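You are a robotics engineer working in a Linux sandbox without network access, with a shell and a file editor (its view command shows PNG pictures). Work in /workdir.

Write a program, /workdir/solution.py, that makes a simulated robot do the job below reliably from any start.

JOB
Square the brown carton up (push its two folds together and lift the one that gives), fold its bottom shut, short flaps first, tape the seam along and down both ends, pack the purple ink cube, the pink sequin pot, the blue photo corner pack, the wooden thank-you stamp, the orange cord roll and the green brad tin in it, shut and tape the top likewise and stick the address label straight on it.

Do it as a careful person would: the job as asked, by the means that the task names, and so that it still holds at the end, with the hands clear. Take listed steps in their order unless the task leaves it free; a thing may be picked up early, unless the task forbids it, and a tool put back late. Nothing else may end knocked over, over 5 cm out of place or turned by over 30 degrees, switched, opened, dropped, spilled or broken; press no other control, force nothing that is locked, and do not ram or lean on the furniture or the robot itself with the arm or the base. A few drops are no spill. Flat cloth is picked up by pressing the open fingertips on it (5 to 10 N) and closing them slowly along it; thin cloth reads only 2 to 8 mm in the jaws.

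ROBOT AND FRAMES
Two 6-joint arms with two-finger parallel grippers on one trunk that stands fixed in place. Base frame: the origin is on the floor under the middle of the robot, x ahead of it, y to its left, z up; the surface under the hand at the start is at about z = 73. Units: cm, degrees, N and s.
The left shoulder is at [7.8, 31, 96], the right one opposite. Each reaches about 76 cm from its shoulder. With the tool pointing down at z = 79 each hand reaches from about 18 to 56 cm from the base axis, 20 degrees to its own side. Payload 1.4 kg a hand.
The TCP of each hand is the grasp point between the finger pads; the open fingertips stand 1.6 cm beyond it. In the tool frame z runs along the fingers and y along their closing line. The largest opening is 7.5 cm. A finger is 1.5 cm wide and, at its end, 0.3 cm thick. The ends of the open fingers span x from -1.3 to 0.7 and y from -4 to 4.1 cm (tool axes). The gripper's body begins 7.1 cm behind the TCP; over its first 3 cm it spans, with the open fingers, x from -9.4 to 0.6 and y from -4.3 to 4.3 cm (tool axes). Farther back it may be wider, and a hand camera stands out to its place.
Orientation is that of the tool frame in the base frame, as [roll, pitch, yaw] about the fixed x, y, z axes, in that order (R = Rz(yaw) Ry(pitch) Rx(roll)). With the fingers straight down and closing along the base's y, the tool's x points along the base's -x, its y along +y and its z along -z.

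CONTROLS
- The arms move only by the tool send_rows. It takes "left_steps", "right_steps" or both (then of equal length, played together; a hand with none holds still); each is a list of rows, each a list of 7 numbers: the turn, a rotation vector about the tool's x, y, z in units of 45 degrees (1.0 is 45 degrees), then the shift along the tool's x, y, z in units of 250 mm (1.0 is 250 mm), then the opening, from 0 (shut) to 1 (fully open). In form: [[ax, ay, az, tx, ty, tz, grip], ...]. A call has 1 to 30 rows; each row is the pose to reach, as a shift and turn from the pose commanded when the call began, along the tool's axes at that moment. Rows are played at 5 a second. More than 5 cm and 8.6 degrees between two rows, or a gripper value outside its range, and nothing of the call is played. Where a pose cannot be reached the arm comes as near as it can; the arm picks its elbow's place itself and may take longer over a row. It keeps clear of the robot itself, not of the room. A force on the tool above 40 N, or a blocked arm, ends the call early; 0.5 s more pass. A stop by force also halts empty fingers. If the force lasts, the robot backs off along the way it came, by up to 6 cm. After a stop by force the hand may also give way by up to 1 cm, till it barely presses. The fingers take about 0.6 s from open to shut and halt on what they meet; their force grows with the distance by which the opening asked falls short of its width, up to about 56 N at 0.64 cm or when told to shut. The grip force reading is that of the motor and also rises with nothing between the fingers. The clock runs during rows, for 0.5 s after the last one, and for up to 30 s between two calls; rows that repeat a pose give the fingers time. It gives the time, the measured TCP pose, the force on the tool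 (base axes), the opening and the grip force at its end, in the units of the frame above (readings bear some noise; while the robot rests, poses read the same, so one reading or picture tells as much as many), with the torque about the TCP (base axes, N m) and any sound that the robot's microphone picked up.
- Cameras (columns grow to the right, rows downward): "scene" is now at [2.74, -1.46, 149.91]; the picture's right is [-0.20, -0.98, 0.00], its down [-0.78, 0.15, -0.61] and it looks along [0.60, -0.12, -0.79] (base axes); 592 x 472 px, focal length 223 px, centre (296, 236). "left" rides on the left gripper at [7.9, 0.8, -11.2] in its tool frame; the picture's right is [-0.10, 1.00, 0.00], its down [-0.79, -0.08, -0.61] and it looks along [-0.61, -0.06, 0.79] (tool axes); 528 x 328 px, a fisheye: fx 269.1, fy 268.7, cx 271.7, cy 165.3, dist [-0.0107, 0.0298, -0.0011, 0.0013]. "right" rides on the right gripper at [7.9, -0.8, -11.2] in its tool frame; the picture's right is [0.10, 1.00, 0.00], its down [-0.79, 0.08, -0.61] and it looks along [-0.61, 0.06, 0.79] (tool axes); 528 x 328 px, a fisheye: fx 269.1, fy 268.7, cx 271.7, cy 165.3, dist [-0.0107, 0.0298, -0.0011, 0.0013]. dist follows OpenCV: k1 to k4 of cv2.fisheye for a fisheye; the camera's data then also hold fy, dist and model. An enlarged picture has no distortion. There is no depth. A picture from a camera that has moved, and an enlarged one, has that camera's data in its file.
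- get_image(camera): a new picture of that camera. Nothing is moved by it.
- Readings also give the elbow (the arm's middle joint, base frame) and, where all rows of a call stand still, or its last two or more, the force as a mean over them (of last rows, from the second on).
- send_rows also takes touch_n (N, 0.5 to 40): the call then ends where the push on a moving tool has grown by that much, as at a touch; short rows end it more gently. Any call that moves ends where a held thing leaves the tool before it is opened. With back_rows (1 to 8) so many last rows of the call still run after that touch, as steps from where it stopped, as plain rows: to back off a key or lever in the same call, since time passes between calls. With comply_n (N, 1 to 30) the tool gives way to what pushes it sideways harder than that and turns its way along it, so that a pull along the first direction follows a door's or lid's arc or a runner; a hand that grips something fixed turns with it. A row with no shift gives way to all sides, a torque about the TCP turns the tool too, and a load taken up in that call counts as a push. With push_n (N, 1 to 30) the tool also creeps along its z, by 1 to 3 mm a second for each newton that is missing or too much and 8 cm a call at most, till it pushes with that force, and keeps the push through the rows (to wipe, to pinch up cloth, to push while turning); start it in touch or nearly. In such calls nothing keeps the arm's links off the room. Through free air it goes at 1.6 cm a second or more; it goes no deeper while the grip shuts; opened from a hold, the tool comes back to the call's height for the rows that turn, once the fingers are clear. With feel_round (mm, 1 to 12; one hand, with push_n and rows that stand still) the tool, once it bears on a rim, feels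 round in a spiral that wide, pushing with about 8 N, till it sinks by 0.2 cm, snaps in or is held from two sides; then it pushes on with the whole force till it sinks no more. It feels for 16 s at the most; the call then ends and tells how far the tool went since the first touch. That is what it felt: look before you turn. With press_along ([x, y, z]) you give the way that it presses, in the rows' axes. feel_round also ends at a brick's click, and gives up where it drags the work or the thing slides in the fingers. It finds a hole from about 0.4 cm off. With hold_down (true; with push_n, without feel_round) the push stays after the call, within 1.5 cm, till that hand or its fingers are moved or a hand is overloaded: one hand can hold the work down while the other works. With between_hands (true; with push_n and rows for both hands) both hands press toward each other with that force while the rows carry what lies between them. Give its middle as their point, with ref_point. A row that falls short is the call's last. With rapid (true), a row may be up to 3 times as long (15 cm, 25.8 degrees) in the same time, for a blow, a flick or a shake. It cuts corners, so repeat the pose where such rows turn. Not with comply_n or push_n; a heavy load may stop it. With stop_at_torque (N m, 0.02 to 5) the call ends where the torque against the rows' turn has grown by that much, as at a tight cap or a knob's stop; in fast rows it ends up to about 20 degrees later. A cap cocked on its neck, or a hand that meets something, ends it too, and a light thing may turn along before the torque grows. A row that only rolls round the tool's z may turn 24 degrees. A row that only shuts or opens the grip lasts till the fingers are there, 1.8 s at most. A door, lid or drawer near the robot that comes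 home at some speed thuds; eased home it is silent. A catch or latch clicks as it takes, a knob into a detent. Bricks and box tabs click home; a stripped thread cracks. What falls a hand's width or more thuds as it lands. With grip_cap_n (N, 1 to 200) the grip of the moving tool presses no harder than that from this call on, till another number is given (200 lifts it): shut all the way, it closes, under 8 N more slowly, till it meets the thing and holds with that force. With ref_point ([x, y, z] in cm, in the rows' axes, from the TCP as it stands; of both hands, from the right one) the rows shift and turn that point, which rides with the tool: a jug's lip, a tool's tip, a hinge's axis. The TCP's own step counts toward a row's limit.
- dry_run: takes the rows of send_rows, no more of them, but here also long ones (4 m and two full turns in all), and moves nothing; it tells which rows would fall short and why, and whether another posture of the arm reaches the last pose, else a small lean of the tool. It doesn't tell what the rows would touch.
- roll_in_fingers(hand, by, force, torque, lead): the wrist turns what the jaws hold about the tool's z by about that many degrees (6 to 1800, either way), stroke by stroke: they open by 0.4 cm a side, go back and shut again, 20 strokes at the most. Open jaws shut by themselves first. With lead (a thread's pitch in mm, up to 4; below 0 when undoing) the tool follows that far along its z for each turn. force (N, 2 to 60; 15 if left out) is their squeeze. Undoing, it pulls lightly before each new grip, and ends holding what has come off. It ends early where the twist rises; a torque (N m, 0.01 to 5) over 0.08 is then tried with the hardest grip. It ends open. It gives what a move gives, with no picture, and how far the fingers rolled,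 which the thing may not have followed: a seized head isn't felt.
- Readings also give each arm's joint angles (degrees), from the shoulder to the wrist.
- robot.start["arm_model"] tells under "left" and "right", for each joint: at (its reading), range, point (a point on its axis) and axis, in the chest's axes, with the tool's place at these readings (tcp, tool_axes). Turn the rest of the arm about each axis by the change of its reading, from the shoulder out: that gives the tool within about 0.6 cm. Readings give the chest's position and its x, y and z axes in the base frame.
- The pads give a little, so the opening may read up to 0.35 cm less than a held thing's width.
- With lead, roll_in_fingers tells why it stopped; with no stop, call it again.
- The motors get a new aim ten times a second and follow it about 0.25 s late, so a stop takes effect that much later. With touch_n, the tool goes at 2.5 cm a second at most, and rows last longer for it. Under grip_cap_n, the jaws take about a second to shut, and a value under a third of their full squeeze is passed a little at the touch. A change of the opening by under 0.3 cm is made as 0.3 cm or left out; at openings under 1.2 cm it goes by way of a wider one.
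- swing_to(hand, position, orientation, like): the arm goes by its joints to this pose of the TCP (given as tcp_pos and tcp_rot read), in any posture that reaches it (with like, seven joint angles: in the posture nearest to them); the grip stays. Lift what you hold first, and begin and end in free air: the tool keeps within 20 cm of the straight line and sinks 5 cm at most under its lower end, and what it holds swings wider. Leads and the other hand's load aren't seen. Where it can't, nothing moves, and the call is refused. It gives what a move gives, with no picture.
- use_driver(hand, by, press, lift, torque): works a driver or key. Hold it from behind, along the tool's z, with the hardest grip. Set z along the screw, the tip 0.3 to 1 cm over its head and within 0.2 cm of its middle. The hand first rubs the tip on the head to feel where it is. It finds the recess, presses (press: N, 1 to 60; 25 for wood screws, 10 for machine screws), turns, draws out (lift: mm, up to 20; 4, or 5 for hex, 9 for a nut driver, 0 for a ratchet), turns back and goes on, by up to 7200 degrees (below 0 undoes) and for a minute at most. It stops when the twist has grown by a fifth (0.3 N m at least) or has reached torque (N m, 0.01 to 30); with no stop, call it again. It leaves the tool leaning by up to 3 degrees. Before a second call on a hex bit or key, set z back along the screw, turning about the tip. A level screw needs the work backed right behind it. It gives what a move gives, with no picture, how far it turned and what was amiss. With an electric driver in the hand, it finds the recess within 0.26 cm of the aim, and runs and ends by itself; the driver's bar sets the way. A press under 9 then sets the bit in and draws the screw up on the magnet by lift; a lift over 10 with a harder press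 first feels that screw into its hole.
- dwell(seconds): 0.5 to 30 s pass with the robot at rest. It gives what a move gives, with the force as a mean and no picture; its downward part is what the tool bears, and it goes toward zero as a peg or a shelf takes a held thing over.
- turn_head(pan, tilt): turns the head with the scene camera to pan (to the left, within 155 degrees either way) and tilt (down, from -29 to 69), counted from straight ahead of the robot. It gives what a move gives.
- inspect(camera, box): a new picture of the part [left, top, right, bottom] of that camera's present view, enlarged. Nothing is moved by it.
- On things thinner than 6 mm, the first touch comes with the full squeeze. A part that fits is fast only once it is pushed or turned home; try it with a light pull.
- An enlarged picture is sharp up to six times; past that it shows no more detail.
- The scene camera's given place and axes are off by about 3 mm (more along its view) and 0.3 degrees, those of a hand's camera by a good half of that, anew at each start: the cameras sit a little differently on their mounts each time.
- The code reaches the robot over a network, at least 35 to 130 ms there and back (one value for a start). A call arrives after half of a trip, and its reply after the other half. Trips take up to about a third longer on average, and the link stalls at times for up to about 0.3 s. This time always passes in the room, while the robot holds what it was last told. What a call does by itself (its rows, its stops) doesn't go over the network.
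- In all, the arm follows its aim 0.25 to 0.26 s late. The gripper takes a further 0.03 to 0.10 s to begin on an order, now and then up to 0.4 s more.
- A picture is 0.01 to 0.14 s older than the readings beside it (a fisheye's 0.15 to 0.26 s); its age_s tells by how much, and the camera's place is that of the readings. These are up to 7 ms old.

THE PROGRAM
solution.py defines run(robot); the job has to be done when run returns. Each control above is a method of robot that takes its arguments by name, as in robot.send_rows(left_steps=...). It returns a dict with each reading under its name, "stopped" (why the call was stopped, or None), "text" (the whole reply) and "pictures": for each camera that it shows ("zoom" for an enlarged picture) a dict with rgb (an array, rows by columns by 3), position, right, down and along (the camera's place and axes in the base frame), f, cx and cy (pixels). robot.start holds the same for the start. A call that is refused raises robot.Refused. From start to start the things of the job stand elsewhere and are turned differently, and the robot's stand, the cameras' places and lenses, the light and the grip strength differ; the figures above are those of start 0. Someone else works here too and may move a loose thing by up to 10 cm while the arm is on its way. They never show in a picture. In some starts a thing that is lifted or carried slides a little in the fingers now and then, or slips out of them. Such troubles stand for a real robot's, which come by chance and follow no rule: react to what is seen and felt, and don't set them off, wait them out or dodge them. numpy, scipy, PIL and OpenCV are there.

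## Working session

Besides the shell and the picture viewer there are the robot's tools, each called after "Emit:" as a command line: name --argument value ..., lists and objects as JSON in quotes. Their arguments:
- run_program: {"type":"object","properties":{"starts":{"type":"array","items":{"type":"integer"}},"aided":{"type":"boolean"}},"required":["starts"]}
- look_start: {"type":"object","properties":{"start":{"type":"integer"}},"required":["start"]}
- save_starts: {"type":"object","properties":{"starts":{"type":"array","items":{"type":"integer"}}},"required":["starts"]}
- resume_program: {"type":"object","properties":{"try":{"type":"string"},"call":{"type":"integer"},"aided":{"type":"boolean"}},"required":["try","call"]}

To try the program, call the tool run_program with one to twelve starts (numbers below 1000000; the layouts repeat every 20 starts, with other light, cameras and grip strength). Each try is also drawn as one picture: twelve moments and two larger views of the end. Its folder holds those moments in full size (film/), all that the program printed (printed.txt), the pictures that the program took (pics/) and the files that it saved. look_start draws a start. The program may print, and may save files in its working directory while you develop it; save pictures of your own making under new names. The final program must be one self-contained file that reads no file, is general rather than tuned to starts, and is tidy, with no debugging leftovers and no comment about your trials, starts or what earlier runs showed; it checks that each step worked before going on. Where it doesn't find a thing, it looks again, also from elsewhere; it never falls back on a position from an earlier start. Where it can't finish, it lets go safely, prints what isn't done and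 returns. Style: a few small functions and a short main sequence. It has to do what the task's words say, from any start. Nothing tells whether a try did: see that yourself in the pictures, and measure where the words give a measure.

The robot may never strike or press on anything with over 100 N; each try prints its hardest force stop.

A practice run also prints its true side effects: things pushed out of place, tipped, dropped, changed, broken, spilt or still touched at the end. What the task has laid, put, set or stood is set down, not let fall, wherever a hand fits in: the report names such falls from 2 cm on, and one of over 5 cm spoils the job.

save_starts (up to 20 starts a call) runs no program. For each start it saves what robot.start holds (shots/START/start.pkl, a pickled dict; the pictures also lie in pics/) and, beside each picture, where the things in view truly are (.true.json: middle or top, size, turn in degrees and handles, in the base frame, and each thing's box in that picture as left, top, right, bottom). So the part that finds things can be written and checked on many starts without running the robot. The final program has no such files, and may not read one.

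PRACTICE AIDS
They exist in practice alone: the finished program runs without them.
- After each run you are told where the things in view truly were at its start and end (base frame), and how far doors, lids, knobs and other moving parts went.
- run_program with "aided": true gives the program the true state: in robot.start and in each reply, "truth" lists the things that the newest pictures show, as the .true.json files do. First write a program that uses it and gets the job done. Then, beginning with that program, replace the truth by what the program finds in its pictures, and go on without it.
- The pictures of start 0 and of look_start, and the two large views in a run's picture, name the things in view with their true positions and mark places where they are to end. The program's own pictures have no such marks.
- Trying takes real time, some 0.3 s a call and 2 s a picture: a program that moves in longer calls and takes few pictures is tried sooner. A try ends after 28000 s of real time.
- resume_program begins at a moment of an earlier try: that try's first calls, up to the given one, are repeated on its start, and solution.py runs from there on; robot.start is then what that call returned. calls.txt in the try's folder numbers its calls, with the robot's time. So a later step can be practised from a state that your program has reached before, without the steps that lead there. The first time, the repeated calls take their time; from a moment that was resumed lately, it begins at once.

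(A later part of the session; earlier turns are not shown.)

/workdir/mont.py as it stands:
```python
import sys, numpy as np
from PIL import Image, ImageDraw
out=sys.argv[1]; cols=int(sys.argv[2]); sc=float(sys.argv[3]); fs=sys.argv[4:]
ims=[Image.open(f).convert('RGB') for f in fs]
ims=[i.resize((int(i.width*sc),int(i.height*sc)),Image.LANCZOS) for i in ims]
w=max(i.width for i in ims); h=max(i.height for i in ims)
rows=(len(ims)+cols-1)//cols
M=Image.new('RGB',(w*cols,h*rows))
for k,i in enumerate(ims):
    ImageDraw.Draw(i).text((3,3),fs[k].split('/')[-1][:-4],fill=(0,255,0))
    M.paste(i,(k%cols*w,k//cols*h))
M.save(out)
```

View /workdir/runs/116_start100/film.png

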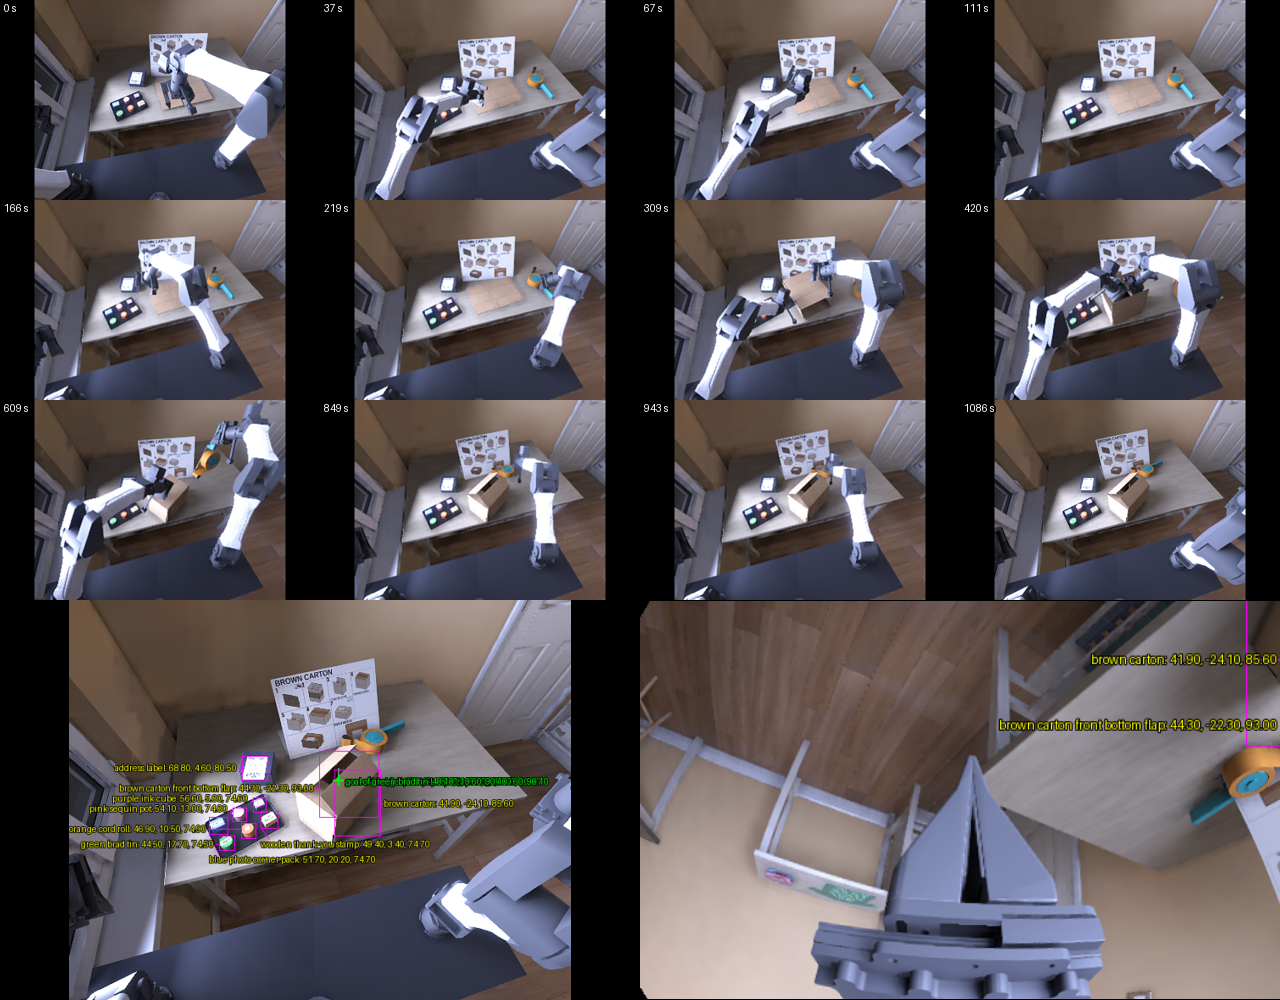

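```bash
cd /workdir && cat tape.py
```

```text
from job import *


# ---------------------------------------------------------------- the tape gun

WORKING_GRIP, GRIP_PLACE = rot(Y, -18) @ DOWN @ rot(Z, 180), vec(-5.2, -1.7, 2.7)
GUN_PARTS = ((3.7, .85, 5.8), (13.5, -4.5, 2.8), (-10, -1.7, 1.8), (-14, -1.7, 1.8))
FIRST_TILT, FAR_TILT = 12, -44


def in_hand(point, grip=WORKING_GRIP):
    """A point of the gun in the frame of the tool that holds it."""
    return grip.T @ (point - GRIP_PLACE)


def at_gun(gun, grip):
    """The right hand's poses above the handle of a lying gun and round it."""
    origin, axes = gun
    return [(origin + axes @ (GRIP_PLACE - back * grip @ Z), axes @ grip) for back in (6, 0)]


def take_gun(job, grip, lean=0):
    """Take the gun by its handle, close to the roll, and lift it; whether it is in the hand."""
    arms = job.arms
    above, down = at_gun(job.room.gun, rot(X, lean) @ grip)
    job.travel("right", above, .8)
    arms.settle({"right": above})
    if arms.shift(1.5, right=down[0] - above[0], touch_n=15):
        arms.jaws(right=0)
    note("gun", arms.opening("right"), arms.force("right"), thing("tape gun"), job.room.gun[0], heading(job.room.gun[1] @ X))
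    if arms.holds("right") and arms.opening("right") < 2.7 and arms.shift(1, right=4 * Z) and arms.shift(1.5, right=4 * Z):
        job.gun_grip, job.room.gun_there = grip, False
        arms.load["right"] = [(*in_hand(vec(x, y, 2.85), grip), radius) for x, y, radius in GUN_PARTS]
        return True
    arms.jaws(right=.8)
    arms.shift(right=5 * Z)
    job.park("right")
    return False


def lay_gun(job, place):
    """Put the gun down at this place, if it is still in the hand."""
    arms = job.arms
    above, (p, axes) = at_gun(place, job.gun_grip)
    if arms.holds("right"):
        job.travel("right", (p + 8 * Z, axes), 0)
    if arms.holds("right"):
        arms.play({"right": [(p + 4.5 * Z, axes)]}, 1.5)
        arms.play({"right": [(p, axes)]}, .5, touch_n=15)
        arms.jaws(right=.7)
        arms.play({"right": [above]}, 1.5)
        job.room.gun = place
    job.room.gun_there, arms.load["right"] = True, ()
    job.park("right")


def draw_gun_nearer(job):
    """Press a fingertip on the lying gun's hub and draw it toward its stand."""
    arms, (origin, axes) = job.arms, job.room.gun
    hub = vec(*(origin + axes @ HUB)[:2], TABLE + 5.6)
    way = (job.gun_stand[0] - hub) * (1, 1, 0)
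    way *= 14 / max(14, np.linalg.norm(way))

    def poses(yaw, pitch):
        return [placed(hub + by, tool(yaw, 0, pitch), TIP) for by in (3 * Z, -Z, way)]

    above, *_ = poses(*easiest("right", (range(-60, 1, 15), range(10, 71, 10)), poses, 0, job.blocks()[:1] + job.carton.blocks(), lambda yaw, pitch: pitch / 3))
    job.travel("right", above, 0)
    arms.shift(.7, right=-4.5 * Z, touch_n=6)
    p, axes = arms.pose("right")
    arms.play({"right": [braced("right", p + by, axes, (-9 * Z, TIP)) for by in (0, way)]}, 1)
    note("drawn", arms.force("right"), thing("tape gun"))
    arms.shift(right=6 * Z)
    job.park("right")


def tip_gun_over(job):
    """With a rising push, tip the gun that stands on its edge onto its plate, or the other way if there is no room."""
    origin, axes = job.room.gun
    rim, blocks = origin + axes @ vec(*HUB[:2], 2.85) + 2.5 * Z, job.blocks()

    def poses(side, *slant):
        return [placed(rim + far * side * axes @ Z + z * Z, tool(*slant), TIP) for far, z in ((-6, 4), (-6, -3), (3.5, 3.2), (2, 7))]

    def cost(side, yaw, lean, pitch):
        landing = rim + 8 * side * axes @ Z - 4 * Z
        lack = max(0, job.room.edge + 4 - landing[0], landing[0] - 64, -clearance(landing[None], 5.5, [job.room.card, *job.carton.blocks()]))
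        return hardship("right", [poses(side, yaw, lean, pitch)[:2]], 0, blocks)[0] + 25 * side + 30 * lack + abs(lean) / 4 + pitch / 5

    path = poses(*easiest("right", ((-1, 1), range(-120, 61, 30), (-20, 0, 20), range(0, 61, 15)), poses, 0, blocks[:1] + job.carton.blocks(), cost))
    job.travel("right", path[0], 0)
    job.arms.play({"right": path[1:]}, 1, touch_n=20)
    note("tipped", job.arms.force("right"), thing("tape gun"))
    job.park("right")


def turn_gun_over(job):
    """Lift the overturned gun loosely by its handle's end, so that it swings nose down, and lay it on its plate."""
    arms, (origin, axes), stand = job.arms, job.room.gun, job.gun_stand
    end, yaw, blocks = origin + axes @ HANDLE_END, heading(axes @ X), job.blocks()[:1] + job.carton.blocks()

    def taking(roll, pitch, lean, turn, swing, side, x, y):
        grip, high = tool(yaw, lean, pitch, roll), vec(job.room.edge + x, y, end[2] + 28)
        half = end + (high - end) * (.4, .4, .5), tool(yaw + turn / 3, (lean + side) / 2, (pitch + swing) / 2, roll)
        return [(end - 6 * grip @ Z, grip), (end - .4 * Z, grip), half, (high, tool(yaw + turn, side, swing, roll))]

    def cost(roll, pitch, lean, turn, swing, side, x, y):
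        return abs(pitch) / 4 + 2 * abs(lean) + abs(turn) / 5 + abs(swing - 30) / 2 + 2 * abs(side) - x + y

    options = (0, 180), range(-48, 49, 16), range(-30, 31, 15), range(-90, 91, 45), (-20, 10, 25, 40), (-12, 0, 12), (3, 12), (-46, -54)
    roll, *slant = easiest("right", options, taking, .8, blocks, cost)
    if hardship("right", [taking(roll, *slant)[:2]], .8, BODY)[0] > 150:
        return draw_gun_nearer(job)

    def laying(turn, pitch, y):
        along = stand[1] @ rot(Z, turn)
        return [(stand[0] + along @ HANDLE_END + (0, y, z), along @ tool(0, 0, each, 180 - roll))
                for z, each in ((23, 58 - slant[3]), (13, 58 - slant[3]), (3, pitch), (0, pitch))]

    above, down, lifted, hanging = taking(roll, *slant)
    over, *lower, lying = laying(*easiest("right", (range(-90, 91, 15), (20, 35, 50), (0, 5, 10)), laying, 0, blocks,
                                          lambda turn, pitch, y: abs(turn) / 3 + pitch / 5 + y))
    job.travel("right", above, .8)
    arms.settle({"right": above})
    arms.shift(1.5, right=down[0] - above[0], touch_n=15)
    arms.play({"right": [(*arms.aim["right"], 0)] * 7}, grip_cap_n=12)
    note("end", arms.opening("right"), thing("tape gun"))
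    for pose in (lifted, hanging):
        if arms.holds("right"):
            arms.play({"right": [pose]}, 1.2, 4)
            note("lift", arms.opening("right"), arms.force("right"), thing("tape gun"))
    arms.play({"right": [arms.aim["right"]] * 7}, grip_cap_n=200)
    if arms.holds("right"):
        arms.travel("right", over, 0, [block(origin, (100, 100, 16))])
        note("over", arms.opening("right"), arms.force("right"), thing("tape gun"))
        arms.play({"right": lower}, 1.2, 4)
        note("low", arms.opening("right"), arms.force("right"), thing("tape gun"))
        arms.play({"right": [lying]}, .5, touch_n=15)
        job.room.gun = stand
    arms.jaws(right=.8)
    arms.shift(1.5, right=7 * Z)
    note("laid", thing("tape gun"))
    job.park("right")


def move_gun(job, goal):
    """Bring the gun to the goal from wherever it lies; if the wrist does not turn that far, by way of the gun's stand."""
    places = [goal] + [(job.gun_stand[0], rot(Z, yaw)) for yaw in range(-150, 181, 30)]
    grips = [(pitch, 0) for pitch in range(12, 43, 6)] + [(pitch, 180) for pitch in range(-30, 19, 6)]

    def poses(place, grip, lean):
        return at_gun(job.room.gun, tool(0, lean, *grip)) + at_gun(places[place], tool(0, 0, *grip))

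    def cost(place, grip, lean):
        return (place and 100 + turn_between(places[place][1], goal[1]) / 3) + abs(grip[0] - 18) / 3 + grip[1] / 20 + 2 * abs(lean)

    for _ in range(10):
        origin, axes = job.locate_gun()
        if np.linalg.norm(origin - goal[0]) < 2.5 and turn_between(axes, goal[1]) < 8:
            return
        if axes[2, 2] < .5:
            (turn_gun_over if axes[2, 2] < -.5 else tip_gun_over)(job)
            continue
        place, grip, lean = easiest("right", (range(len(places)), grips, range(-30, 31, 10)), poses, .8, job.blocks()[:1] + job.carton.blocks(), cost)
        awkward = hardship("right", [poses(place, grip, lean)[:2]], .8, BODY)[0] + 5 * abs(lean) > 90
        if awkward and np.linalg.norm(origin - job.gun_stand[0]) > 12:
            draw_gun_nearer(job)
        elif take_gun(job, tool(0, 0, *grip), lean):
            lay_gun(job, places[place])
    raise Failed("the tape gun does not get to its place")


def find_stand(job):
    """A free place where the wrist can take the gun by the working grip."""
    things = [job.room.card, *job.taping_place(LYING).blocks(), *job.carton.blocks()]

    def gun(x, y, yaw):
        return vec(job.room.edge + x, y, TABLE), rot(Z, yaw)

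    def poses(*place):
        return at_gun(gun(*place), WORKING_GRIP) + at_gun(gun(*place), tool(pitch=24))

    def crowding(*place):
        origin, axes = gun(*place)
        parts = np.array(GUN_PARTS)
        return max(0, 9 - clearance(origin + parts * (1, 1, 0) @ axes.T + 3 * Z, parts[:, 2], things)) * 8 + abs(place[1] + 64)

    return gun(*easiest("right", (range(8, 21, 3), range(-68, -47, 2), range(25, 61, 5)), poses, .8, BODY, crowding))


# ---------------------------------------------------------------- taping

def hover(job, pose, grip):
    """Bring the left hand to this pose from above; how far its command then lies off."""
    arms = job.arms
    job.travel("left", (pose[0] + 2 * Z, pose[1]), grip)
    arms.play({"left": [pose]}, 1.5)
    arms.settle({"left": pose})
    return arms.aim["left"][0] - pose[0]


def press_top(job, p, axes, force, push=0):
    """Press the left fingertips on the carton's top in this pose, with a push that grows until the force is felt."""
    arms = job.arms
    for _ in range(8):
        arms.play({"left": [braced("left", p, axes, (-push * Z, CORNER))]}, 1)
        note("press", push, (arms.point("left", CORNER) - job.carton.at(0, 0, job.carton.top)) @ job.carton.axes, arms.force("left"), brief())
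        if abs(arms.force("left")[2] - force) < 2:
            break
        push += np.clip(.7 * (force - arms.force("left")[2]), -5, 7)


def release(job, by):
    arms = job.arms
    p, axes = arms.pose("left")
    arms.play({"left": [(p + Z, axes), (p + by, axes)]}, 1.5)


def hold_seam(job):
    """Set a left fingertip on each long flap, bring them down together and hold them shut."""
    arms, carton = job.arms, job.carton

    def poses(y, lean, angles=(0, 90)):
        return [placed(carton.at(0, y, carton.top + 5.8 * cos(angle)), tool(carton.yaw, -lean, 0, 90), CORNER) for angle in angles]

    best = easiest("left", ((5.5, 7), range(34, 63, 4)), poses, 1, job.room.blocks(), lambda y, lean: y * 3 + lean / 4)
    sag = hover(job, poses(*best)[0], 1)
    job.confirm()
    for angle, push in ((45, 0), (55, 2), (63, 5), (72, 8), (81, 10), (90, 12)):
        (p, axes), = poses(*best, [angle])
        arms.play({"left": [braced("left", p + sag, axes, (-push * Z, CORNER))]}, 1)
        arms.jaws(left=(WIDE + CARD - 11.6 * sin(angle)) / 7.5)
        note(angle, (arms.point("left", CORNER) - carton.at(0, 0, carton.top)) @ carton.axes, arms.force("left"), arms.opening("left"), brief())
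    press_top(job, p + sag, axes, 23, push)
    if not -2 < arms.point("left", CORNER)[2] - TABLE - carton.top < 1:
        raise Failed("the long flaps do not lie flat")


def gun_pose(carton, y, z, tilt, roller=in_hand(ROLLER)):
    """The right hand's pose for the roller's middle at y and z over the seam, the gun's nose tilted ahead."""
    axes = carton.axes @ rot(X, tilt) @ np.column_stack([-Z, -Y, -X]) @ WORKING_GRIP
    return placed(carton.at(0, y, carton.top + z), axes, roller)


def steady(job):
    """Hold the carton down by its far flap, beside the way that the right arm takes to the left end."""
    carton = job.carton
    way = [gun_pose(carton, *station) for station in
           ((-2, 1.25, FIRST_TILT), (4, 1.25, -15), (10, 1.25, FAR_TILT), (14, 2, FAR_TILT), (12.6, -5, FAR_TILT), (12.6, -5, -24), (15.6, 4, -38))]
    blocks = job.blocks() + [carton.box((-3, -11, 0), (3, 14, 30))] + arm_blocks("right", way, spare=4)

    def poses(y, azimuth, elevation, roll):
        pose = placed(carton.at(5.5, y, carton.top + .2), tool(azimuth, 0, 90 - elevation, roll), TIP)
        return [pose, braced("left", *pose, (-20 * Z, CORNER))]

    options = (3, 6, 8.5), range(-140, -49, 10), range(20, 61, 8), range(120, 241, 15)
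    best = easiest("left", options, poses, 0, blocks, lambda y, azimuth, elevation, roll: -elevation / 5 + y / 3, room=2)
    p, axes = poses(*best)[0]
    press_top(job, p + hover(job, (p + 1.3 * Z, axes), 0), axes, 22)


class Roller:
    """The gun's roller, led along the seam with a chosen force, which the soft arm's stretch provides."""

    def __init__(self, job):
        self.job, self.arms = job, job.arms
        self.at, self.sag, self.rips = in_hand(ROLLER), np.zeros(3), 0

    def look(self):
        """See whether the gun has slid in the fingers, as far as that shows across the line of sight."""
        p, axes = self.arms.pose("right")
        gun_axes, roller = axes @ WORKING_GRIP.T, p + axes @ self.at
        picture = self.job.eye.look(corners(roller + gun_axes @ (vec(7, -1, 2.85) - ROLLER), (11, 9, 6), gun_axes))
        origin, gun_axes = find_held_gun(picture, roller - gun_axes @ ROLLER, gun_axes)
        slid, sight = origin + gun_axes @ ROLLER - roller, unit(roller - picture["position"])
        self.at = self.at + (slid - sight * (slid @ sight)) @ axes
        seen_gun(self, picture, p + axes @ self.at - gun_axes @ ROLLER, gun_axes)

    def feel(self, y, z, tilt, push, slack=0):
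        """Press the roller on the carton, and take the place where it comes to rest for that of the carton's face."""
        way = unit(vec(0, *push))
        for _ in range(3):
            beyond = self.go(y, z, tilt, push) @ way
            beyond -= np.clip(beyond, -slack, 0)
            self.at = self.at - beyond * self.job.carton.axes @ way @ self.arms.pose("right")[1]
            if beyond < .6:
                return
            if beyond > 2.5:
                break
        raise Failed("the roller does not meet the carton")

    def go(self, y, z, tilt, push=(0, 0), drag=(0, 0)):
        """Go to y and z over the seam; how far from there the roller came to rest, in the carton's axes."""
        arms, carton = self.arms, self.job.carton
        p, axes = gun_pose(carton, y, z, tilt, self.at)
        push, drag = carton.axes @ vec(0, *push), carton.axes @ vec(0, *drag)
        pose = braced("right", p + self.sag, axes, (push + drag, self.at), (4.2 * Z, in_hand(vec(2, .3, 2.85))))
        if not arms.play({"right": [pose]}, 1.2, 5) or not arms.holds("right"):
            raise Failed("the tape gun was stopped or lost")
        error = arms.point("right", self.at) - p - axes @ self.at
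        across = push * (error @ push) / max(push @ push, 1e-6)
        if np.linalg.norm(across) < 1.5:
            self.sag = self.sag - np.clip(.6 * (error - across), -.5, .5)
        self.rips += arms.heard("rip")
        note(round(y, 1), round(z, 1), "err", error @ carton.axes, "true", true_roller(self), "F", ((arms.force("right") + 4.2 * Z) @ carton.axes).round(), *extra(arms.reading), brief()[:32])
        return error @ carton.axes


def tape_seam(job):
    """Run the gun up the right end, along the seam and down the left end, and cut the tape."""
    roller, end = Roller(job), LONG / 2 + CARD + ROLLER_RADIUS
    job.travel("right", gun_pose(job.carton, -14.5, 3, FIRST_TILT), 0)
    roller.go(-15, 2, FIRST_TILT)
    roller.look()
    for y, push in ((-15, 0), (-14, 0), (-end, 2)):
        roller.go(y, -4.8, FIRST_TILT, (push, 0))
    roller.feel(-end, -4.8, FIRST_TILT, (5, 0))
    for z in np.arange(-4.8, -.4, .8):
        roller.go(-end, z, FIRST_TILT, (6, 0))
    job.first_end += roller.rips
    if job.first_end < 2:
        roller.go(-15, z, FIRST_TILT)
        raise Failed("the tape does not take on the carton's end")
    for y, z, push in ((-end, 0, (2, 0)), (-end, 2.8, (0, 0)), (-9.8, 2.8, (0, 0)), (-9.8, 1.25, (0, -3))):
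        roller.go(y, z, FIRST_TILT, push, (.7, 0))
    roller.feel(-9.8, 1.25, FIRST_TILT, (0, -7), .7)
    for y in np.arange(-8.6, -1, 1.4):
        roller.go(y, 1.25, FIRST_TILT, (0, -7), (1.5, 0))
    job.carton = job.carton.folded(SHUT)
    release(job, job.carton.axes @ vec(0, 6, 5))
    steady(job)
    for y in np.arange(-.6, 10.5, 1.2):
        roller.go(y, 1.25, np.interp(y, (-2, 10), (FIRST_TILT, FAR_TILT)), (0, -7), (1.5, 0))
    for y, z, push in ((10.8, 1.25, (0, -2)), (11.5, 2.2, (0, 0)), (14, 2, (0, 0)), (14, -.7, (0, 0)), (end, -.7, (-3, 0)), (end, -.7, (-6, 0))):
        roller.go(y, z, FAR_TILT, push)
    for z in np.arange(-1.4, -5.1, -.7):
        roller.go(end, z, FAR_TILT, (-6, 0))
    for tilt in range(FAR_TILT + 4, -20, 4):
        roller.go(end, z, tilt, (-6, 0))
        if job.arms.heard("snap"):
            break
    for y, z in ((end + .5, z), (end + 3, z), (end + 3, 4)):
        roller.go(y, z, FAR_TILT + 6)
    release(job, job.carton.axes @ vec(3, 3, 4))


def seam_is_taped(job):
    """Whether tape shows all along the seam and down the end that faces the head."""
    carton = job.carton
    picture = job.eye.look(corners(carton.at(0, 0, carton.top), (12, 14, 5), carton.axes))
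    line = [(y, 0) for y in np.arange(-10, 10.1)] + [(LONG / 2 + CARD, z) for z in (-1.3, -2.2, -3.1)]
    warmth = sample(shades(picture)[1], project(picture, np.array([[carton.at(x, y, carton.top + z) for x in (0, -5, 5)] for y, z in line])))
    note("tape seen", (warmth[:, 0] - warmth[:, 1:].mean(1)) * 10)
    return (warmth[:, 0] - warmth[:, 1:].mean(1) > [.07 if z else .25 for _, z in line]).all()
```

```bash
cd /workdir && ls runs/116_start100/pics/*.png | tail -24 | tr '\n' ' '; sed -n 255,356p runs/116_start100/calls.txt | tr '\n' ';' | cut -c1-3000; python3 mont.py /tmp/m.png 3 0.8 $(ls runs/116_start100/pics/*_zoom.png | tail -23 | head -6) runs/116_start100/pics/475_zoom.png; cat job.py; cat main.py
```

```text
runs/116_start100/pics/284_zoom.png runs/116_start100/pics/286_zoom.png runs/116_start100/pics/294_zoom.png runs/116_start100/pics/300_zoom.png runs/116_start100/pics/332_zoom.png runs/116_start100/pics/340_zoom.png runs/116_start100/pics/348_zoom.png runs/116_start100/pics/355_zoom.png runs/116_start100/pics/363_zoom.png runs/116_start100/pics/370_zoom.png runs/116_start100/pics/378_zoom.png runs/116_start100/pics/385_zoom.png runs/116_start100/pics/393_zoom.png runs/116_start100/pics/400_zoom.png runs/116_start100/pics/408_zoom.png runs/116_start100/pics/415_zoom.png runs/116_start100/pics/423_zoom.png runs/116_start100/pics/430_zoom.png runs/116_start100/pics/438_zoom.png runs/116_start100/pics/445_zoom.png runs/116_start100/pics/453_zoom.png runs/116_start100/pics/460_zoom.png runs/116_start100/pics/467_zoom.png runs/116_start100/pics/475_zoom.png 255 559.9 s inspect;256 568.5 s send_rows;257 569.6 s send_rows;258 570.5 s send_rows;259 571.3 s send_rows;260 572.1 s send_rows;261 572.2 s inspect;262 574.2 s send_rows;263 575.5 s send_rows;264 576.5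 s send_rows;265 578.0 s send_rows;266 579.0 s send_rows;267 580.4 s send_rows;268 581.7 s send_rows;269 582.9 s send_rows;270 583.9 s send_rows;271 585.1 s send_rows;272 586.1 s send_rows;273 587.4 s send_rows;274 588.2 s send_rows;275 593.7 s send_rows;276 594.5 s send_rows;277 597.5 s send_rows;278 599.1 s send_rows;279 600.6 s send_rows;280 601.9 s send_rows;281 608.8 s send_rows;282 611.3 s send_rows;283 613.3 s send_rows;284 618.8 s send_rows;285 619.6 s send_rows;286 622.7 s send_rows;287 625.2 s send_rows;288 626.2 s send_rows;289 632.4 s send_rows;290 637.9 s send_rows;291 638.0 s inspect;292 645.1 s send_rows;293 647.0 s send_rows;294 649.5 s send_rows;295 654.4 s send_rows;296 655.4 s send_rows;297 660.9 s send_rows;298 661.0 s inspect;299 667.9 s send_rows;300 669.7 s send_rows;301 672.2 s send_rows;302 677.0 s send_rows;303 678.0 s send_rows;304 683.5 s send_rows;305 683.6 s inspect;306 690.5 s send_rows;307 692.4 s send_rows;308 695.1 s send_rows;309 699.9 s send_rows;310 701.0 s send_rows;311 706.5 s send_rows;312 706.6 s inspect;313 713.5 s send_rows;314 715.3 s send_rows;315 717.7 s send_rows;316 722.5 s send_rows;317 723.5 s send_rows;318 729.0 s send_rows;319 729.1 s inspect;320 736.0 s send_rows;321 737.9 s send_rows;322 740.3 s send_rows;323 745.1 s send_rows;324 746.2 s send_rows;325 751.7 s send_rows;326 751.8 s inspect;327 758.7 s send_rows;328 760.5 s send_rows;329 762.9 s send_rows;330 767.7 s send_rows;331 768.8 s send_rows;332 774.3 s send_rows;333 774.4 s inspect;334 781.3 s send_rows;335 782.8 s send_rows;336 785.3 s send_rows;337 790.1 s send_rows;338 791.1 s send_rows;339 796.6 s send_rows;340 796.8 s inspect;341 803.7 s send_rows;342 805.4 s send_rows;343 807.9 s send_rows;344 812.7 s send_rows;345 813.7 s send_rows;346 819.2 s send_rows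;347 819.3 s inspect;348 826.2 s send_rows;349 827.6 s send_rows;350 830.3 s send_rows;351 835.1 s send_rows;352 836.2 s send_rows;353 841.9 s send_rows;354 842.0 s inspect;355 848.9 s send_rows;356 850.4 s send_rows;
from box import *


# ---------------------------------------------------------------- squaring the carton up

TIP = vec(-.25, 0, 1.6)
CORNER = vec(.5, 0, 1.6)
PAD = vec(.5, -3.75, 1.6)
FOLD_TIPS = {"left": CORNER, "right": PAD}


def placed(point, axes, at):
    """The tool pose that puts the tool's point `at` on this point."""
    return point - axes @ at, axes


def fold(angle, inward=0.0):
    """Where the right fold is, from the middle of the lowest wall, when the walls stand at this angle."""
    return vec(0, -LONG / 2 - (WIDE - inward) * cos(angle), CARD + (WIDE - inward) * sin(angle))


def left_of_fold(carton, x=0, lean=35, pitch=30):
    return [placed(carton.at(x, y, 0), tool(carton.yaw, -lean, pitch), CORNER) for y in (12.3, 11)]


def stand_tips(job, goals):
    """Stand the fingertips on the table in these poses (position, axes, grip); the heights that they read there."""
    arms = job.arms
    for hand, (p, axes, grip) in goals.items():
        job.travel(hand, (p + 6 * Z, axes), grip)
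    job.confirm()
    arms.play({hand: [(p + 1.3 * Z, axes)] for hand, (p, axes, _) in goals.items()}, 2)
    arms.settle({hand: (p + .9 * Z, axes) for hand, (p, axes, _) in goals.items()}, .25)
    return {hand: arms.touch_down(hand, FOLD_TIPS[hand]) for hand in goals}


def make_room(job):
    """Push the flat carton to the right, if the left hand cannot lean beside it."""
    arms, carton, blocks = job.arms, job.carton, job.room.blocks()

    def poses(lean, pitch, roll):
        return [placed(carton.at(0, y, z), tool(carton.yaw, -lean, pitch, roll), TIP) for y, z in ((12.4 + roll / 130, 0), (4, 0), (4, 4))]

    if hardship("left", [left_of_fold(carton)], 0, blocks, room=2)[0] > 0:
        start, end, _ = poses(*easiest("left", ((-8, 0, 8, 16), range(10, 61, 4), (0, 90)), poses, 0, blocks,
                                       lambda lean, pitch, roll: abs(lean - 8) + pitch / 5 + roll / 9))
        stand_tips(job, {"left": (*start, 0)})
        for by in (.65 * Z, end[0] - start[0], 4 * Z):
            arms.shift(1, left=by)
        job.locate(Carton(*carton.at(0, -7.3, 0)[:2], carton.yaw, FLAT))


def take_folds(job):
    """Stand a fingertip beside each fold of the flat carton; the heights that they read on the table."""
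    carton, blocks = job.carton, job.room.blocks()

    def left(*slant):
        return left_of_fold(carton, *slant)

    def right(x, lean, pitch):
        axes = tool(carton.yaw, lean, pitch)
        poses = [placed(carton.at(x, 0, 0) + carton.axes @ shift, axes, PAD) for shift in (-27.2 * Y, fold(14), fold(90), fold(145))]
        return poses + [braced("right", *poses[1], (19 * carton.axes @ Y, PAD))]

    places = 0, -2, 2, -3.5, 3.5
    first = easiest("left", (places, (35, 28), (20, 30, 40)), left, 0, blocks, lambda x, lean, pitch: abs(x) * 2 - lean + abs(pitch - 30) / 5)
    second = easiest("right", (places, (20, 16, 12), (20, 30, 40, 50)), right, 1, blocks, lambda x, lean, pitch: abs(x) * 2 - lean * 2 + pitch / 3)
    return stand_tips(job, {"left": (*left(*first)[0], 0), "right": (*right(*second)[0], 1)})


def meet_folds(job, heights):
    """Bring the fingertips against the folds at these heights; the right hand's pose at the touch."""
    arms, along = job.arms, job.carton.axes @ Y

    def errors():
        return {hand: np.clip(heights[hand] - arms.point(hand, at)[2], -.5, 1) * Z for hand, at in FOLD_TIPS.items()}

    def lag():
        p, axes = arms.aim["right"]
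        return (p + axes @ PAD - arms.point("right", PAD)) @ along

    for _ in range(3):
        arms.shift(**errors())
    arms.shift(.5, left=-1.3 * along, right=.4 * along + errors()["right"])
    arms.shift(left=errors()["left"] - .5 * Z, right=.7 * errors()["right"])
    free = lag()
    for _ in range(10):
        arms.shift(right=.4 * along + .7 * errors()["right"] * (lag() - free < .25))
        note("meet", lag() - free, arms.point("right", PAD)[2] - heights["right"], arms.force("right"), arms.force("left"))
        if lag() - free > .6:
            return arms.aim["right"][0] - (lag() - free) * along, arms.aim["right"][1]
    raise Failed("the fingers do not meet the folds")


def moved_with(pose, old, new):
    """A hand's pose after it has gone along with the carton from an old place to a new one."""
    turn = new.axes @ old.axes.T
    return new.foot + turn @ (pose[0] - old.foot), turn @ pose[1]


def pushing(carton, touch, angle, force):
    """The right hand's pose that pushes on its fold when the walls stand at this angle; touch is that pose less fold(angle)."""
    return braced("right", touch[0] + carton.axes @ fold(angle), touch[1], (force * carton.axes @ Y, PAD))


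def pop_open(job, touch, rest):
    """Push the folds together while lifting the right one, from the angle at which the walls rest."""
    arms, carton, along, more = job.arms, job.carton, job.carton.axes @ Y, 0
    for rise in (2, 5, 8, 8, 8, 11, 14, 17, *range(23, 63 - int(rest), 6), 62 - rest):
        angle = rest + rise
        p, axes = pushing(carton, touch, angle, np.interp(angle, (2, 6, 11, 17, 35, 55), (2, 7, 19, 19, 10, 6)))
        arms.play({"right": [(p + more * np.interp(angle, (20, 60), (1, .3)) * along, axes)]}, 1.5, 3)
        lack = np.interp(angle, (4, 10, 18, 35, 55), (0, 14, 13, 7, 4)) + arms.force("right") @ along
        more = min(more + np.clip(lack / 8, 0, .6), 3)
        note(angle, wall_angle(), "more", float(more), arms.force("right") @ carton.axes, arms.force("left") @ carton.axes, arms.point("right", PAD)[2])
    span = np.linalg.norm(arms.point("right", PAD) - arms.point("left", CORNER))
    note("span", span)
    if span > 34.5:
        arms.play({"right": [pushing(carton, touch, angle, force) for angle, force in ((40, 2), (20, 3), (rest + 6, 3), (rest + 4, -1))]}, 1.5, 3)
        raise Failed("the carton does not open")


def carry_open(job, touch, goal):
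    """Take the half open carton to the goal between the fingertips, raising its walls to past upright."""
    arms, start = job.arms, job.carton
    arms.shift(1.5, left=2 * Z)
    foot, paths = arms.aim["left"], {"left": [], "right": []}
    for share in np.linspace(0, 1, 11)[1:]:
        place = start.toward(goal, min(1, share * 1.25))
        paths["left"].append(moved_with((foot[0] + share * Z, foot[1]), start, place))
        paths["right"].append(pushing(place, moved_with((touch[0] - .3 * share * Z, touch[1]), start, place), 64 + 34 * share, 6))
    arms.play(paths, 1.5, 3)
    show(arms, "98", "right", at=PAD); state()
    for _ in range(4):
        if arms.force("right")[2] < 5:
            arms.shift(right=-.25 * Z)
    show(arms, "press", "right", at=PAD); state()
    arms.shift(left=arms.aim["left"][1] @ vec(0, 0, -8) + 6 * Z)
    job.carton = goal
    job.park("left")


def lean_over(job, start, end):
    """With a fingertip bearing on the top of the lying carton, lean its walls from start to end and let them back."""
    arms, carton, step = job.arms, job.carton, 4.5
    axes, lowest = arms.aim["right"][1], arms.point("right", PAD)[2] - WIDE * (sin(start) - sin(end))
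    way_back = []
    for angle in np.arange(start, end + 3 * step, step):
        wall = carton.axes @ vec(0, -cos(angle), sin(angle))
        way_back.insert(0, (arms.aim["right"][0] + wall * (1 + abs(end - angle) / 40), axes))
        easing = np.clip((arms.force("right") @ wall - 7) / 25, -.2, .5)
        arms.shift(right=carton.axes @ (fold(angle + step) - fold(angle)) + easing * wall)
        note("lean", angle + step, wall_angle(), arms.force("right"), arms.point("right", PAD)[2] - lowest)
        if arms.point("right", PAD)[2] < lowest + .35 or angle > 115 and np.linalg.norm(arms.force("right")) > 12:
            break
    arms.call("dwell", seconds=30)
    state()
    arms.play({"right": way_back + [(way_back[-1][0] + 4 * Z, axes)]}, 1.5)


def square_up(job, goal):
    """Open the flat carton into a tube, and bend its creases so far that they spring back to square."""
    make_room(job)
    rest = job.carton.skew + 2 if job.carton.skew > 5 else 2
    floor = take_folds(job)
    rise = WIDE * (sin(rest) - sin(2)) + (1, .85, 1.15)[job.tries % 3]
    p, axes = meet_folds(job, {"left": floor["left"] + .2, "right": floor["right"] + rise})
    touch = p - job.carton.axes @ fold(rest), axes
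    pop_open(job, touch, rest)
    carry_open(job, touch, goal)
    lean_over(job, 95, 134)


# ---------------------------------------------------------------- turning the carton over

HEEL = vec(-1, 0, 1.6)
MIDDLE = {BOTTOM_UP: FLAP + HIGH / 2, LYING_TAPED: CARD + WIDE / 2, UPRIGHT: (CARD + HIGH) / 2}
SQUEEZE = 9.0


def cone(spread, swing):
    """A tool that points to the right, but for a spread toward ahead (swing 0) or down (swing 90)."""
    slant = vec(cos(swing), 0, -sin(swing))
    z, x = sin(spread) * slant - cos(spread) * Y, cos(spread) * slant + sin(spread) * Y
    return np.column_stack([x, np.cross(z, x), z])


def stand_up(job, goal):
    """Pinch the upper flap of the carton's open end, lift it, and roll the carton onto its other end as goal."""
    arms, carton, blocks = job.arms, job.carton, job.room.blocks()
    height, depth = 1.5 * CARD + WIDE, MIDDLE[goal.stance] + HIGH / 2
    first = carton.at(-HIGH / 2, 0, height)
    rolling = [goal.at(*(rot(Y, tilt) @ vec(-depth, 0, height) - (WIDE / 2 + CARD) * X)) for tilt in (65, 72, 78, 84, 90)]
    top = TABLE + np.hypot(depth, height) + 1.3
    hinges = [first]
    for t, rise in ((.15, .4), (.3, .75), (.5, 1), (.75, 1), (1, .9)):
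        hinges.append((first + (rolling[0] - first) * t) * (1, 1, 0) + Z * (first[2] + (top - first[2]) * rise))
    hinges += rolling
    yaws = np.interp(range(11), (0, 5), (carton.yaw, goal.yaw))

    def poses(spread, swing, y):
        swings = np.interp(range(11), (0, 2, 5, 6, 10), (swing, swing + 5, 76, 77, 86))
        path = [placed(hinge + rot(Z, yaw) @ (rot(Y, angle) @ vec(-4.3, y, 0)), rot(Z, yaw) @ cone(spread, angle), TIP)
                for hinge, yaw, angle in zip(hinges, yaws, swings)]
        edge, slant = carton.at(-HIGH / 2 - FLAP, y, height + .7), carton.axes @ rot(Y, swing) @ X
        return [placed(edge + deep * slant, path[0][1], TIP) for deep in (-3, 3.2)] + path

    path = poses(*easiest("left", ((40, 50, 60, 70), (20, 28, 36), (0, 2.5, 5)), poses, .8, blocks,
                          lambda spread, swing, y: abs(spread - 50) / 5 + swing / 2 + y))
    job.travel("left", path[0], .8)
    arms.settle({"left": path[0]}, .3)
    sag = arms.aim["left"][0] - path[0][0]
    path = [(p + sag, axes) for p, axes in path]
    arms.play({"left": path[1:2]}, 1.5)
    arms.play({"left": [(*path[1], .4), (*path[2], .1), (*path[2], 0), (*path[2], 0)]}, 1)
    note(arms.opening("left")); state()
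    for part in (path[3:5], path[5:8], path[8:9], path[9:]):
        arms.play({"left": part}, 1.5, 4)
        note(arms.force("left")); state()
    p, axes = path[-1]
    arms.play({"left": [(p, axes, .5), (p + goal.axes @ vec(-.8, 0, .6), axes, .9),
                        (p + goal.axes @ vec(-1, 1, 1.2), axes, .9), (p + goal.axes @ vec(-.8, 4, 6), axes, .9)]}, 1.5)
    state()
    job.carton = goal


def quarter_turn(job, goal):
    """Take the taped carton between two fingertips, off its middle, so that it swings over as it is lifted."""
    arms, carton, blocks = job.arms, job.carton, job.room.blocks()
    spot = vec(-4.5, 0, -.2) if carton.stance == BOTTOM_UP else vec(-4, 0, -.2)
    start, end = carton.at(*spot + MIDDLE[carton.stance] * Z), goal.at(*rot(Y, 90) @ spot + MIDDLE[goal.stance] * Z)
    top = TABLE + np.hypot(start[2] - TABLE, end[2] - TABLE) + 1.8
    way = [start, start + 1.5 * Z, start * (1, 1, 0) + (top - 2) * Z]
    way += [(start + (end - 5 * goal.axes @ X - start) * t) * (1, 1, 0) + top * Z for t in (.2, .6, 1)]
    way += [end + goal.axes @ vec(x, 0, z) for x, z in ((-3, top - 2 - end[2]), (-1, 2), (-.4, 1), (0, .4), (0, -.2))]
    frames = rot(Z, np.interp(range(len(way)), (2, 5), (carton.yaw, goal.yaw)))

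    def holding(hand, depth, lean, pitch):
        return [placed(p + axes @ Y * SIDE[hand] * (LONG / 2 + CARD - depth), axes @ tool(0, -SIDE[hand] * lean, pitch),
                       CORNER if pitch > 0 else HEEL) for p, axes in zip(way, frames)]

    slants = {hand: easiest(hand, ((45, 50, 55, 65), (-25, -12, 12, 25, 38, 50, 55, 60)),
                            lambda *slant: holding(hand, 0, *slant) + holding(hand, -3, *slant)[::len(way) - 1],
                            0, blocks, lambda lean, pitch: abs(pitch) / 3 + abs(lean - 55) / 5) for hand in HANDS}

    def squeeze(depth, i, force):
        arms.play({hand: [braced(hand, *holding(hand, depth, *slants[hand])[i], (-SIDE[hand] * force * frames[i] @ Y, TIP))]
                   for hand in HANDS}, 1, 3)
        note(round(depth, 1), arms.force("left"), arms.force("right"), *[(arms.point(h, TIP) - way[i]) @ frames[i] for h in HANDS], brief(), *extra(arms.reading))
        return (arms.force("left") - arms.force("right")) @ frames[i] @ Y / 2

    for hand in HANDS:
        job.travel(hand, holding(hand, -3, *slants[hand])[0], 0)
    squeeze(-1.5, 0, 0)
    for depth in np.arange(0, 2.1, .4):
        if squeeze(depth, 0, 2) > 3:
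            break
    for i in (0, *range(len(way))):
        push = squeeze(depth, i, SQUEEZE)
        if push < 3 or i > 7 and (arms.force("left") + arms.force("right"))[2] > 7:
            break
        depth += np.clip((SQUEEZE - push) / 15, -.3, .3)
    squeeze(depth, i, 0)
    squeeze(-3, i, 0)
    job.carton = goal


def slide(job, goal):
    """Pinch a long flap, from above if it stands and from its end if it is ajar, and slide the carton to the goal."""
    arms, carton = job.arms, job.carton
    ajar = carton.flaps[0]
    places, grip = [carton.toward(goal, share) for share in (0, 0, .25, .5, .75, 1, 1)], .5 if ajar else .8

    def poses(side, lean, y, roll):
        flap = rot(Y, -side * ajar)
        pinch = vec(side * (WIDE + CARD) / 2, y, carton.rim) + flap @ Z * (5.6 if ajar else 4.5)
        axes = flap @ tool(0, -lean, 0, roll)
        back = -5 * axes @ Z if ajar else 6 * Z
        return [placed(place.at(*pinch + out * back), place.axes @ axes, TIP) for place, out in zip(places, (1, 0, 0, 0, 0, 0, 1))]

    options = ((-1, 1), (55, 65, 75), (8.8,), (90, -90)) if ajar else ((-1,), (20, 30, 40, 50), (0, 3, 6), (90,))
    path = poses(*easiest("left", options, poses, grip, job.room.blocks(), lambda side, lean, y, roll: lean / 5 + y))
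    job.travel("left", path[0], grip)
    job.confirm()
    arms.settle({"left": path[0]}, .3)
    sag = arms.aim["left"][0] - path[0][0]
    path = [(p + sag, axes) for p, axes in path]
    arms.play({"left": path[1:2]}, 1.5)
    arms.play({"left": [(*path[1], grip) for grip in (.4, .3, .15, 0, 0)]})
    note("pinch", arms.opening("left"), arms.force("left"), brief())
    arms.play({"left": path[2:-1]}, 1, 3)
    note("slid", arms.opening("left"), arms.force("left"), brief())
    arms.jaws(left=grip - .2)
    arms.play({"left": path[-1:]}, 1.5)
    job.carton = goal


# ---------------------------------------------------------------- shutting an end

def on_flap(hinge, outward, angle, radius):
    """A point on the outer face of a flap that is folded by this angle."""
    return hinge + (CARD * cos(angle) - radius * sin(angle)) * outward + (radius * cos(angle) + CARD * sin(angle)) * Z


def fold_short_flaps(job, goal):
    """Fold both short flaps in as far as they go and hold them there, so that they spring back to level."""
    arms, carton, blocks = job.arms, job.carton, job.room.blocks()
    rim = carton.rim
    long_flaps = [carton.box((s * 7.7 - .2, -11, 0), (s * 7.7 + .2, 11, rim + FLAP)) for s in (1, -1)]

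    def arc(hand, pitch, angles=(-18, 90, 135)):
        outward = SIDE[hand] * carton.axes @ Y
        axes = tool(carton.yaw, -30 * SIDE[hand], pitch, 90 * SIDE[hand])
        return [placed(on_flap(carton.at(0, SIDE[hand] * LONG / 2, rim - CARD), outward, angle, 5.6), axes, TIP) for angle in angles]

    pitch = {hand: easiest(hand, ((0, 4, 8, 12, 16),), lambda pitch: arc(hand, pitch), .6, blocks + long_flaps,
                           lambda pitch: pitch * 2, room=1)[0] for hand in HANDS}
    for hand in HANDS:
        job.travel(hand, arc(hand, pitch[hand], [-35])[0], .6)
    offsets = {hand: np.zeros(3) for hand in HANDS}
    for angle in (-20, -10, 0, 6, 12, 18, 24, 32, 40, 50, 60, 70, 80, 90, 100, 110, 118, 125, 130, 135, 140):
        arms.track({hand: arc(hand, pitch[hand], [angle])[0] for hand in HANDS}, dict.fromkeys(HANDS, TIP), offsets)
        if angle < 45 or angle in (90, 140): note(angle, *[arms.force(h) @ carton.axes for h in HANDS], *[offsets[h] @ carton.axes for h in HANDS], flaps_now())
        if max(np.linalg.norm(arms.force(hand)) for hand in HANDS) > 14:
            if angle < 120:
                raise Failed("the short flaps do not fold")
            break
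    arms.call("dwell", seconds=20)
    arms.play({hand: arc(hand, pitch[hand], range(120, 29, -15)) for hand in HANDS}, 2)
    arms.shift(left=3 * Z, right=3 * Z)
    job.carton = goal


def fold_long_flaps(job, goal):
    """Fold both long flaps down together under the fingers' sloping sides, so that the carton does not slide, and hold them a while."""
    arms, carton = job.arms, job.carton

    def pose(hand, angle, above, lean, pitch, roll):
        slope = min(26, 90 - angle)
        x = (WIDE + CARD) / 2 - FLAP * sin(angle) + 2.1 * cos(slope)
        z = carton.top + FLAP * cos(angle) - 2.1 * sin(slope) + above
        return placed(carton.at(SIDE[hand] * x, SIDE[hand] * 2, z), tool(carton.yaw, -SIDE[hand] * lean, pitch, roll + 180 * (hand == "left")), HEEL)

    slants = {hand: easiest(hand, ((48, 52, 56), range(0, 13, 4), (-6, -12, -18, -24)),
                            lambda *slant: [pose(hand, angle, above, *slant) for angle, above in ((-10, 2), (90, 0))],
                            0, job.room.blocks(), lambda lean, pitch, roll: lean / 2 + 4 * pitch + abs(roll + 12)) for hand in HANDS}

    def poses(angle, above=0):
        return {hand: pose(hand, angle, above, *slants[hand]) for hand in HANDS}

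    for hand, above in poses(-10, 2.5).items():
        job.travel(hand, above, 0)
    job.confirm()
    tips, offsets = dict.fromkeys(HANDS, HEEL), dict.fromkeys(HANDS, np.zeros(3))
    arms.track(poses(-10, 1.3), tips, offsets)
    for angle in (-10, -4, 1, 6, 11, 16, 21, 27, 34, 41, 47, 53, 60, 68, 76, 83, 88, 90):
        before = dict(offsets)
        arms.track(poses(angle), tips, offsets)
        for hand in HANDS * (angle > 55):
            flap = carton.axes @ vec(-SIDE[hand] * sin(angle), 0, cos(angle))
            excess = arms.force(hand) @ flap - np.interp(angle, (60, 90), (4, 2))
            outward = (offsets[hand] - before[hand]) @ flap
            offsets[hand] = offsets[hand] + flap * (min(max(outward, excess / 14), .5) - outward)
        note(angle, *[arms.force(h) @ carton.axes for h in HANDS], *[(arms.point(h, HEEL) - poses(angle)[h][0] - poses(angle)[h][1] @ HEEL) @ carton.axes for h in HANDS], brief())
        if max(np.linalg.norm(arms.force(hand)) for hand in HANDS) > 25:
            if angle < 75:
                raise Failed("the long flaps do not fold")
            break
    arms.call("dwell", seconds=20)
    for way_back in ((80, .5), (62, 1), (40, 2)):
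        arms.play({hand: [back] for hand, back in poses(*way_back).items()}, 1.5)
        note("back", arms.force("left"), arms.force("right"), brief())
    job.carton = goal
from cal import *


# ---------------------------------------------------------------- the job

def let_go(job):
    """Ease the hands off what they touch, put the gun down and park them."""
    arms = job.arms
    for hand in HANDS:
        p, axes = arms.pose(hand)
        grip = arms.grip[hand] if arms.load[hand] else max(arms.grip[hand], .3)
        if np.linalg.norm(p - forward(hand, PARK[hand])[0]) > 3:
            arms.play({hand: [(p, axes, grip)] * 3 + [(p - 2 * axes @ Z + 2 * Z, axes), (p - 3 * axes @ Z + 5 * Z, axes)]}, 1.5)
    job.park("left")
    if not job.room.gun_there:
        lay_gun(job, job.gun_stand)
    job.park("right")


def attempt(job, step, *arguments):
    """Do a step and park the hands; whether it went through."""
    stage(step.__name__)
    try:
        step(job, *arguments)
        job.park()
        return True
    except Failed as failure:
        print(f"A setback in {step.__name__}: {failure}")
        note("SETBACK", failure)
        let_go(job)
        return False


def change(job, step, goal, *others, within=np.inf):
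    """Repeat a step until the carton is seen to be as its goal."""
    job.tries = 0
    while job.carton.progress < goal.progress or job.carton.off(goal) > within + 1.5 * job.tries:
        if job.tries == 5:
            raise Failed(f"{step.__name__} does not work")
        before = job.carton
        attempt(job, step, goal)
        job.locate(goal, before, *others)
        job.tries += 1


def prepare(job):
    job.look_round()
    stage("calibrate")
    calibrate(job)
    stage("move_gun")
    job.gun_stand = find_stand(job)
    move_gun(job, job.gun_stand)
    job.locate(job.carton)


def set_up(job):
    change(job, square_up, job.lying_place())
    change(job, stand_up, job.middle_place(BOTTOM_UP))


def hold_and_tape(job):
    hold_seam(job)
    stage("gun")
    if not take_gun(job, WORKING_GRIP):
        raise Failed("the tape gun does not come into the hand")
    stage("tape")
    tape_seam(job)
    lay_gun(job, job.gun_stand)


def bring(job, place, within):
    change(job, slide, place.folded(job.carton.flaps), within=within)


def seal(job):
    """Shut the carton's upper end, short flaps first, and tape it."""
    stance, job.first_end = job.carton.stance, 0
    for step, flaps in ((fold_short_flaps, HALF_SHUT), (fold_long_flaps, AJAR)):
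        bring(job, job.middle_place(stance), 4)
        change(job, step, job.carton.folded(flaps))
    for _ in range(8):
        move_gun(job, job.gun_stand)
        if job.carton.flaps == AJAR:
            bring(job, job.taping_place(stance), 3)
        done = attempt(job, hold_and_tape)
        move_gun(job, job.gun_stand)
        job.locate(job.carton)
        if done and seam_is_taped(job):
            return
    raise Failed("the seam is not taped")


def turn_over(job):
    lying = job.beside_tray(*job.taping_place(BOTTOM_UP).at(0, 3, 0)[:2], 42, LYING_TAPED)
    change(job, quarter_turn, lying, Carton(*lying.foot[:2], lying.yaw, UPRIGHT))
    change(job, quarter_turn, job.packing_place())
    bring(job, job.packing_place(), 6)


def pack_all(job):
    items = ITEMS
    for slots in (SLOTS, [MIDDLE_SLOT] * 6):
        for item, slot in zip(items, slots):
            if not any(attempt(job, pack, item, slot) for _ in range(2)):
                raise Failed(f"the {item.name} is not packed")
        items = left_behind(job)
        if not items:
            break
    else:
        raise Failed(f"the {items[0].name} is not packed")
    job.arms.play({hand: [job.arms.aim[hand]] for hand in HANDS}, grip_cap_n=200)
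    job.room.packed = True
    job.locate(job.carton)


def tidy_up(job):
    move_gun(job, job.gun_home)


STEPS = (("find the things", prepare), ("square the carton up", set_up), ("shut and tape the bottom", seal), ("turn the carton over", turn_over),
         ("pack the items", pack_all), ("shut and tape the top", seal), ("stick the label on", stick_label), ("put the tape gun back", tidy_up))


def run(robot):
    job = Job(robot)
    watch(job)
    for i, (_, step) in enumerate(STEPS):
        try:
            stage(step.__name__)
            step(job)
        except Failed as failure:
            print(f"Stopped, because {failure}. Not done:", "; ".join(name for name, _ in STEPS[i:]))
            with contextlib.suppress(Failed, AttributeError):
                let_go(job)
                tidy_up(job)
            return
    print("The carton is packed, taped and labelled.")
```

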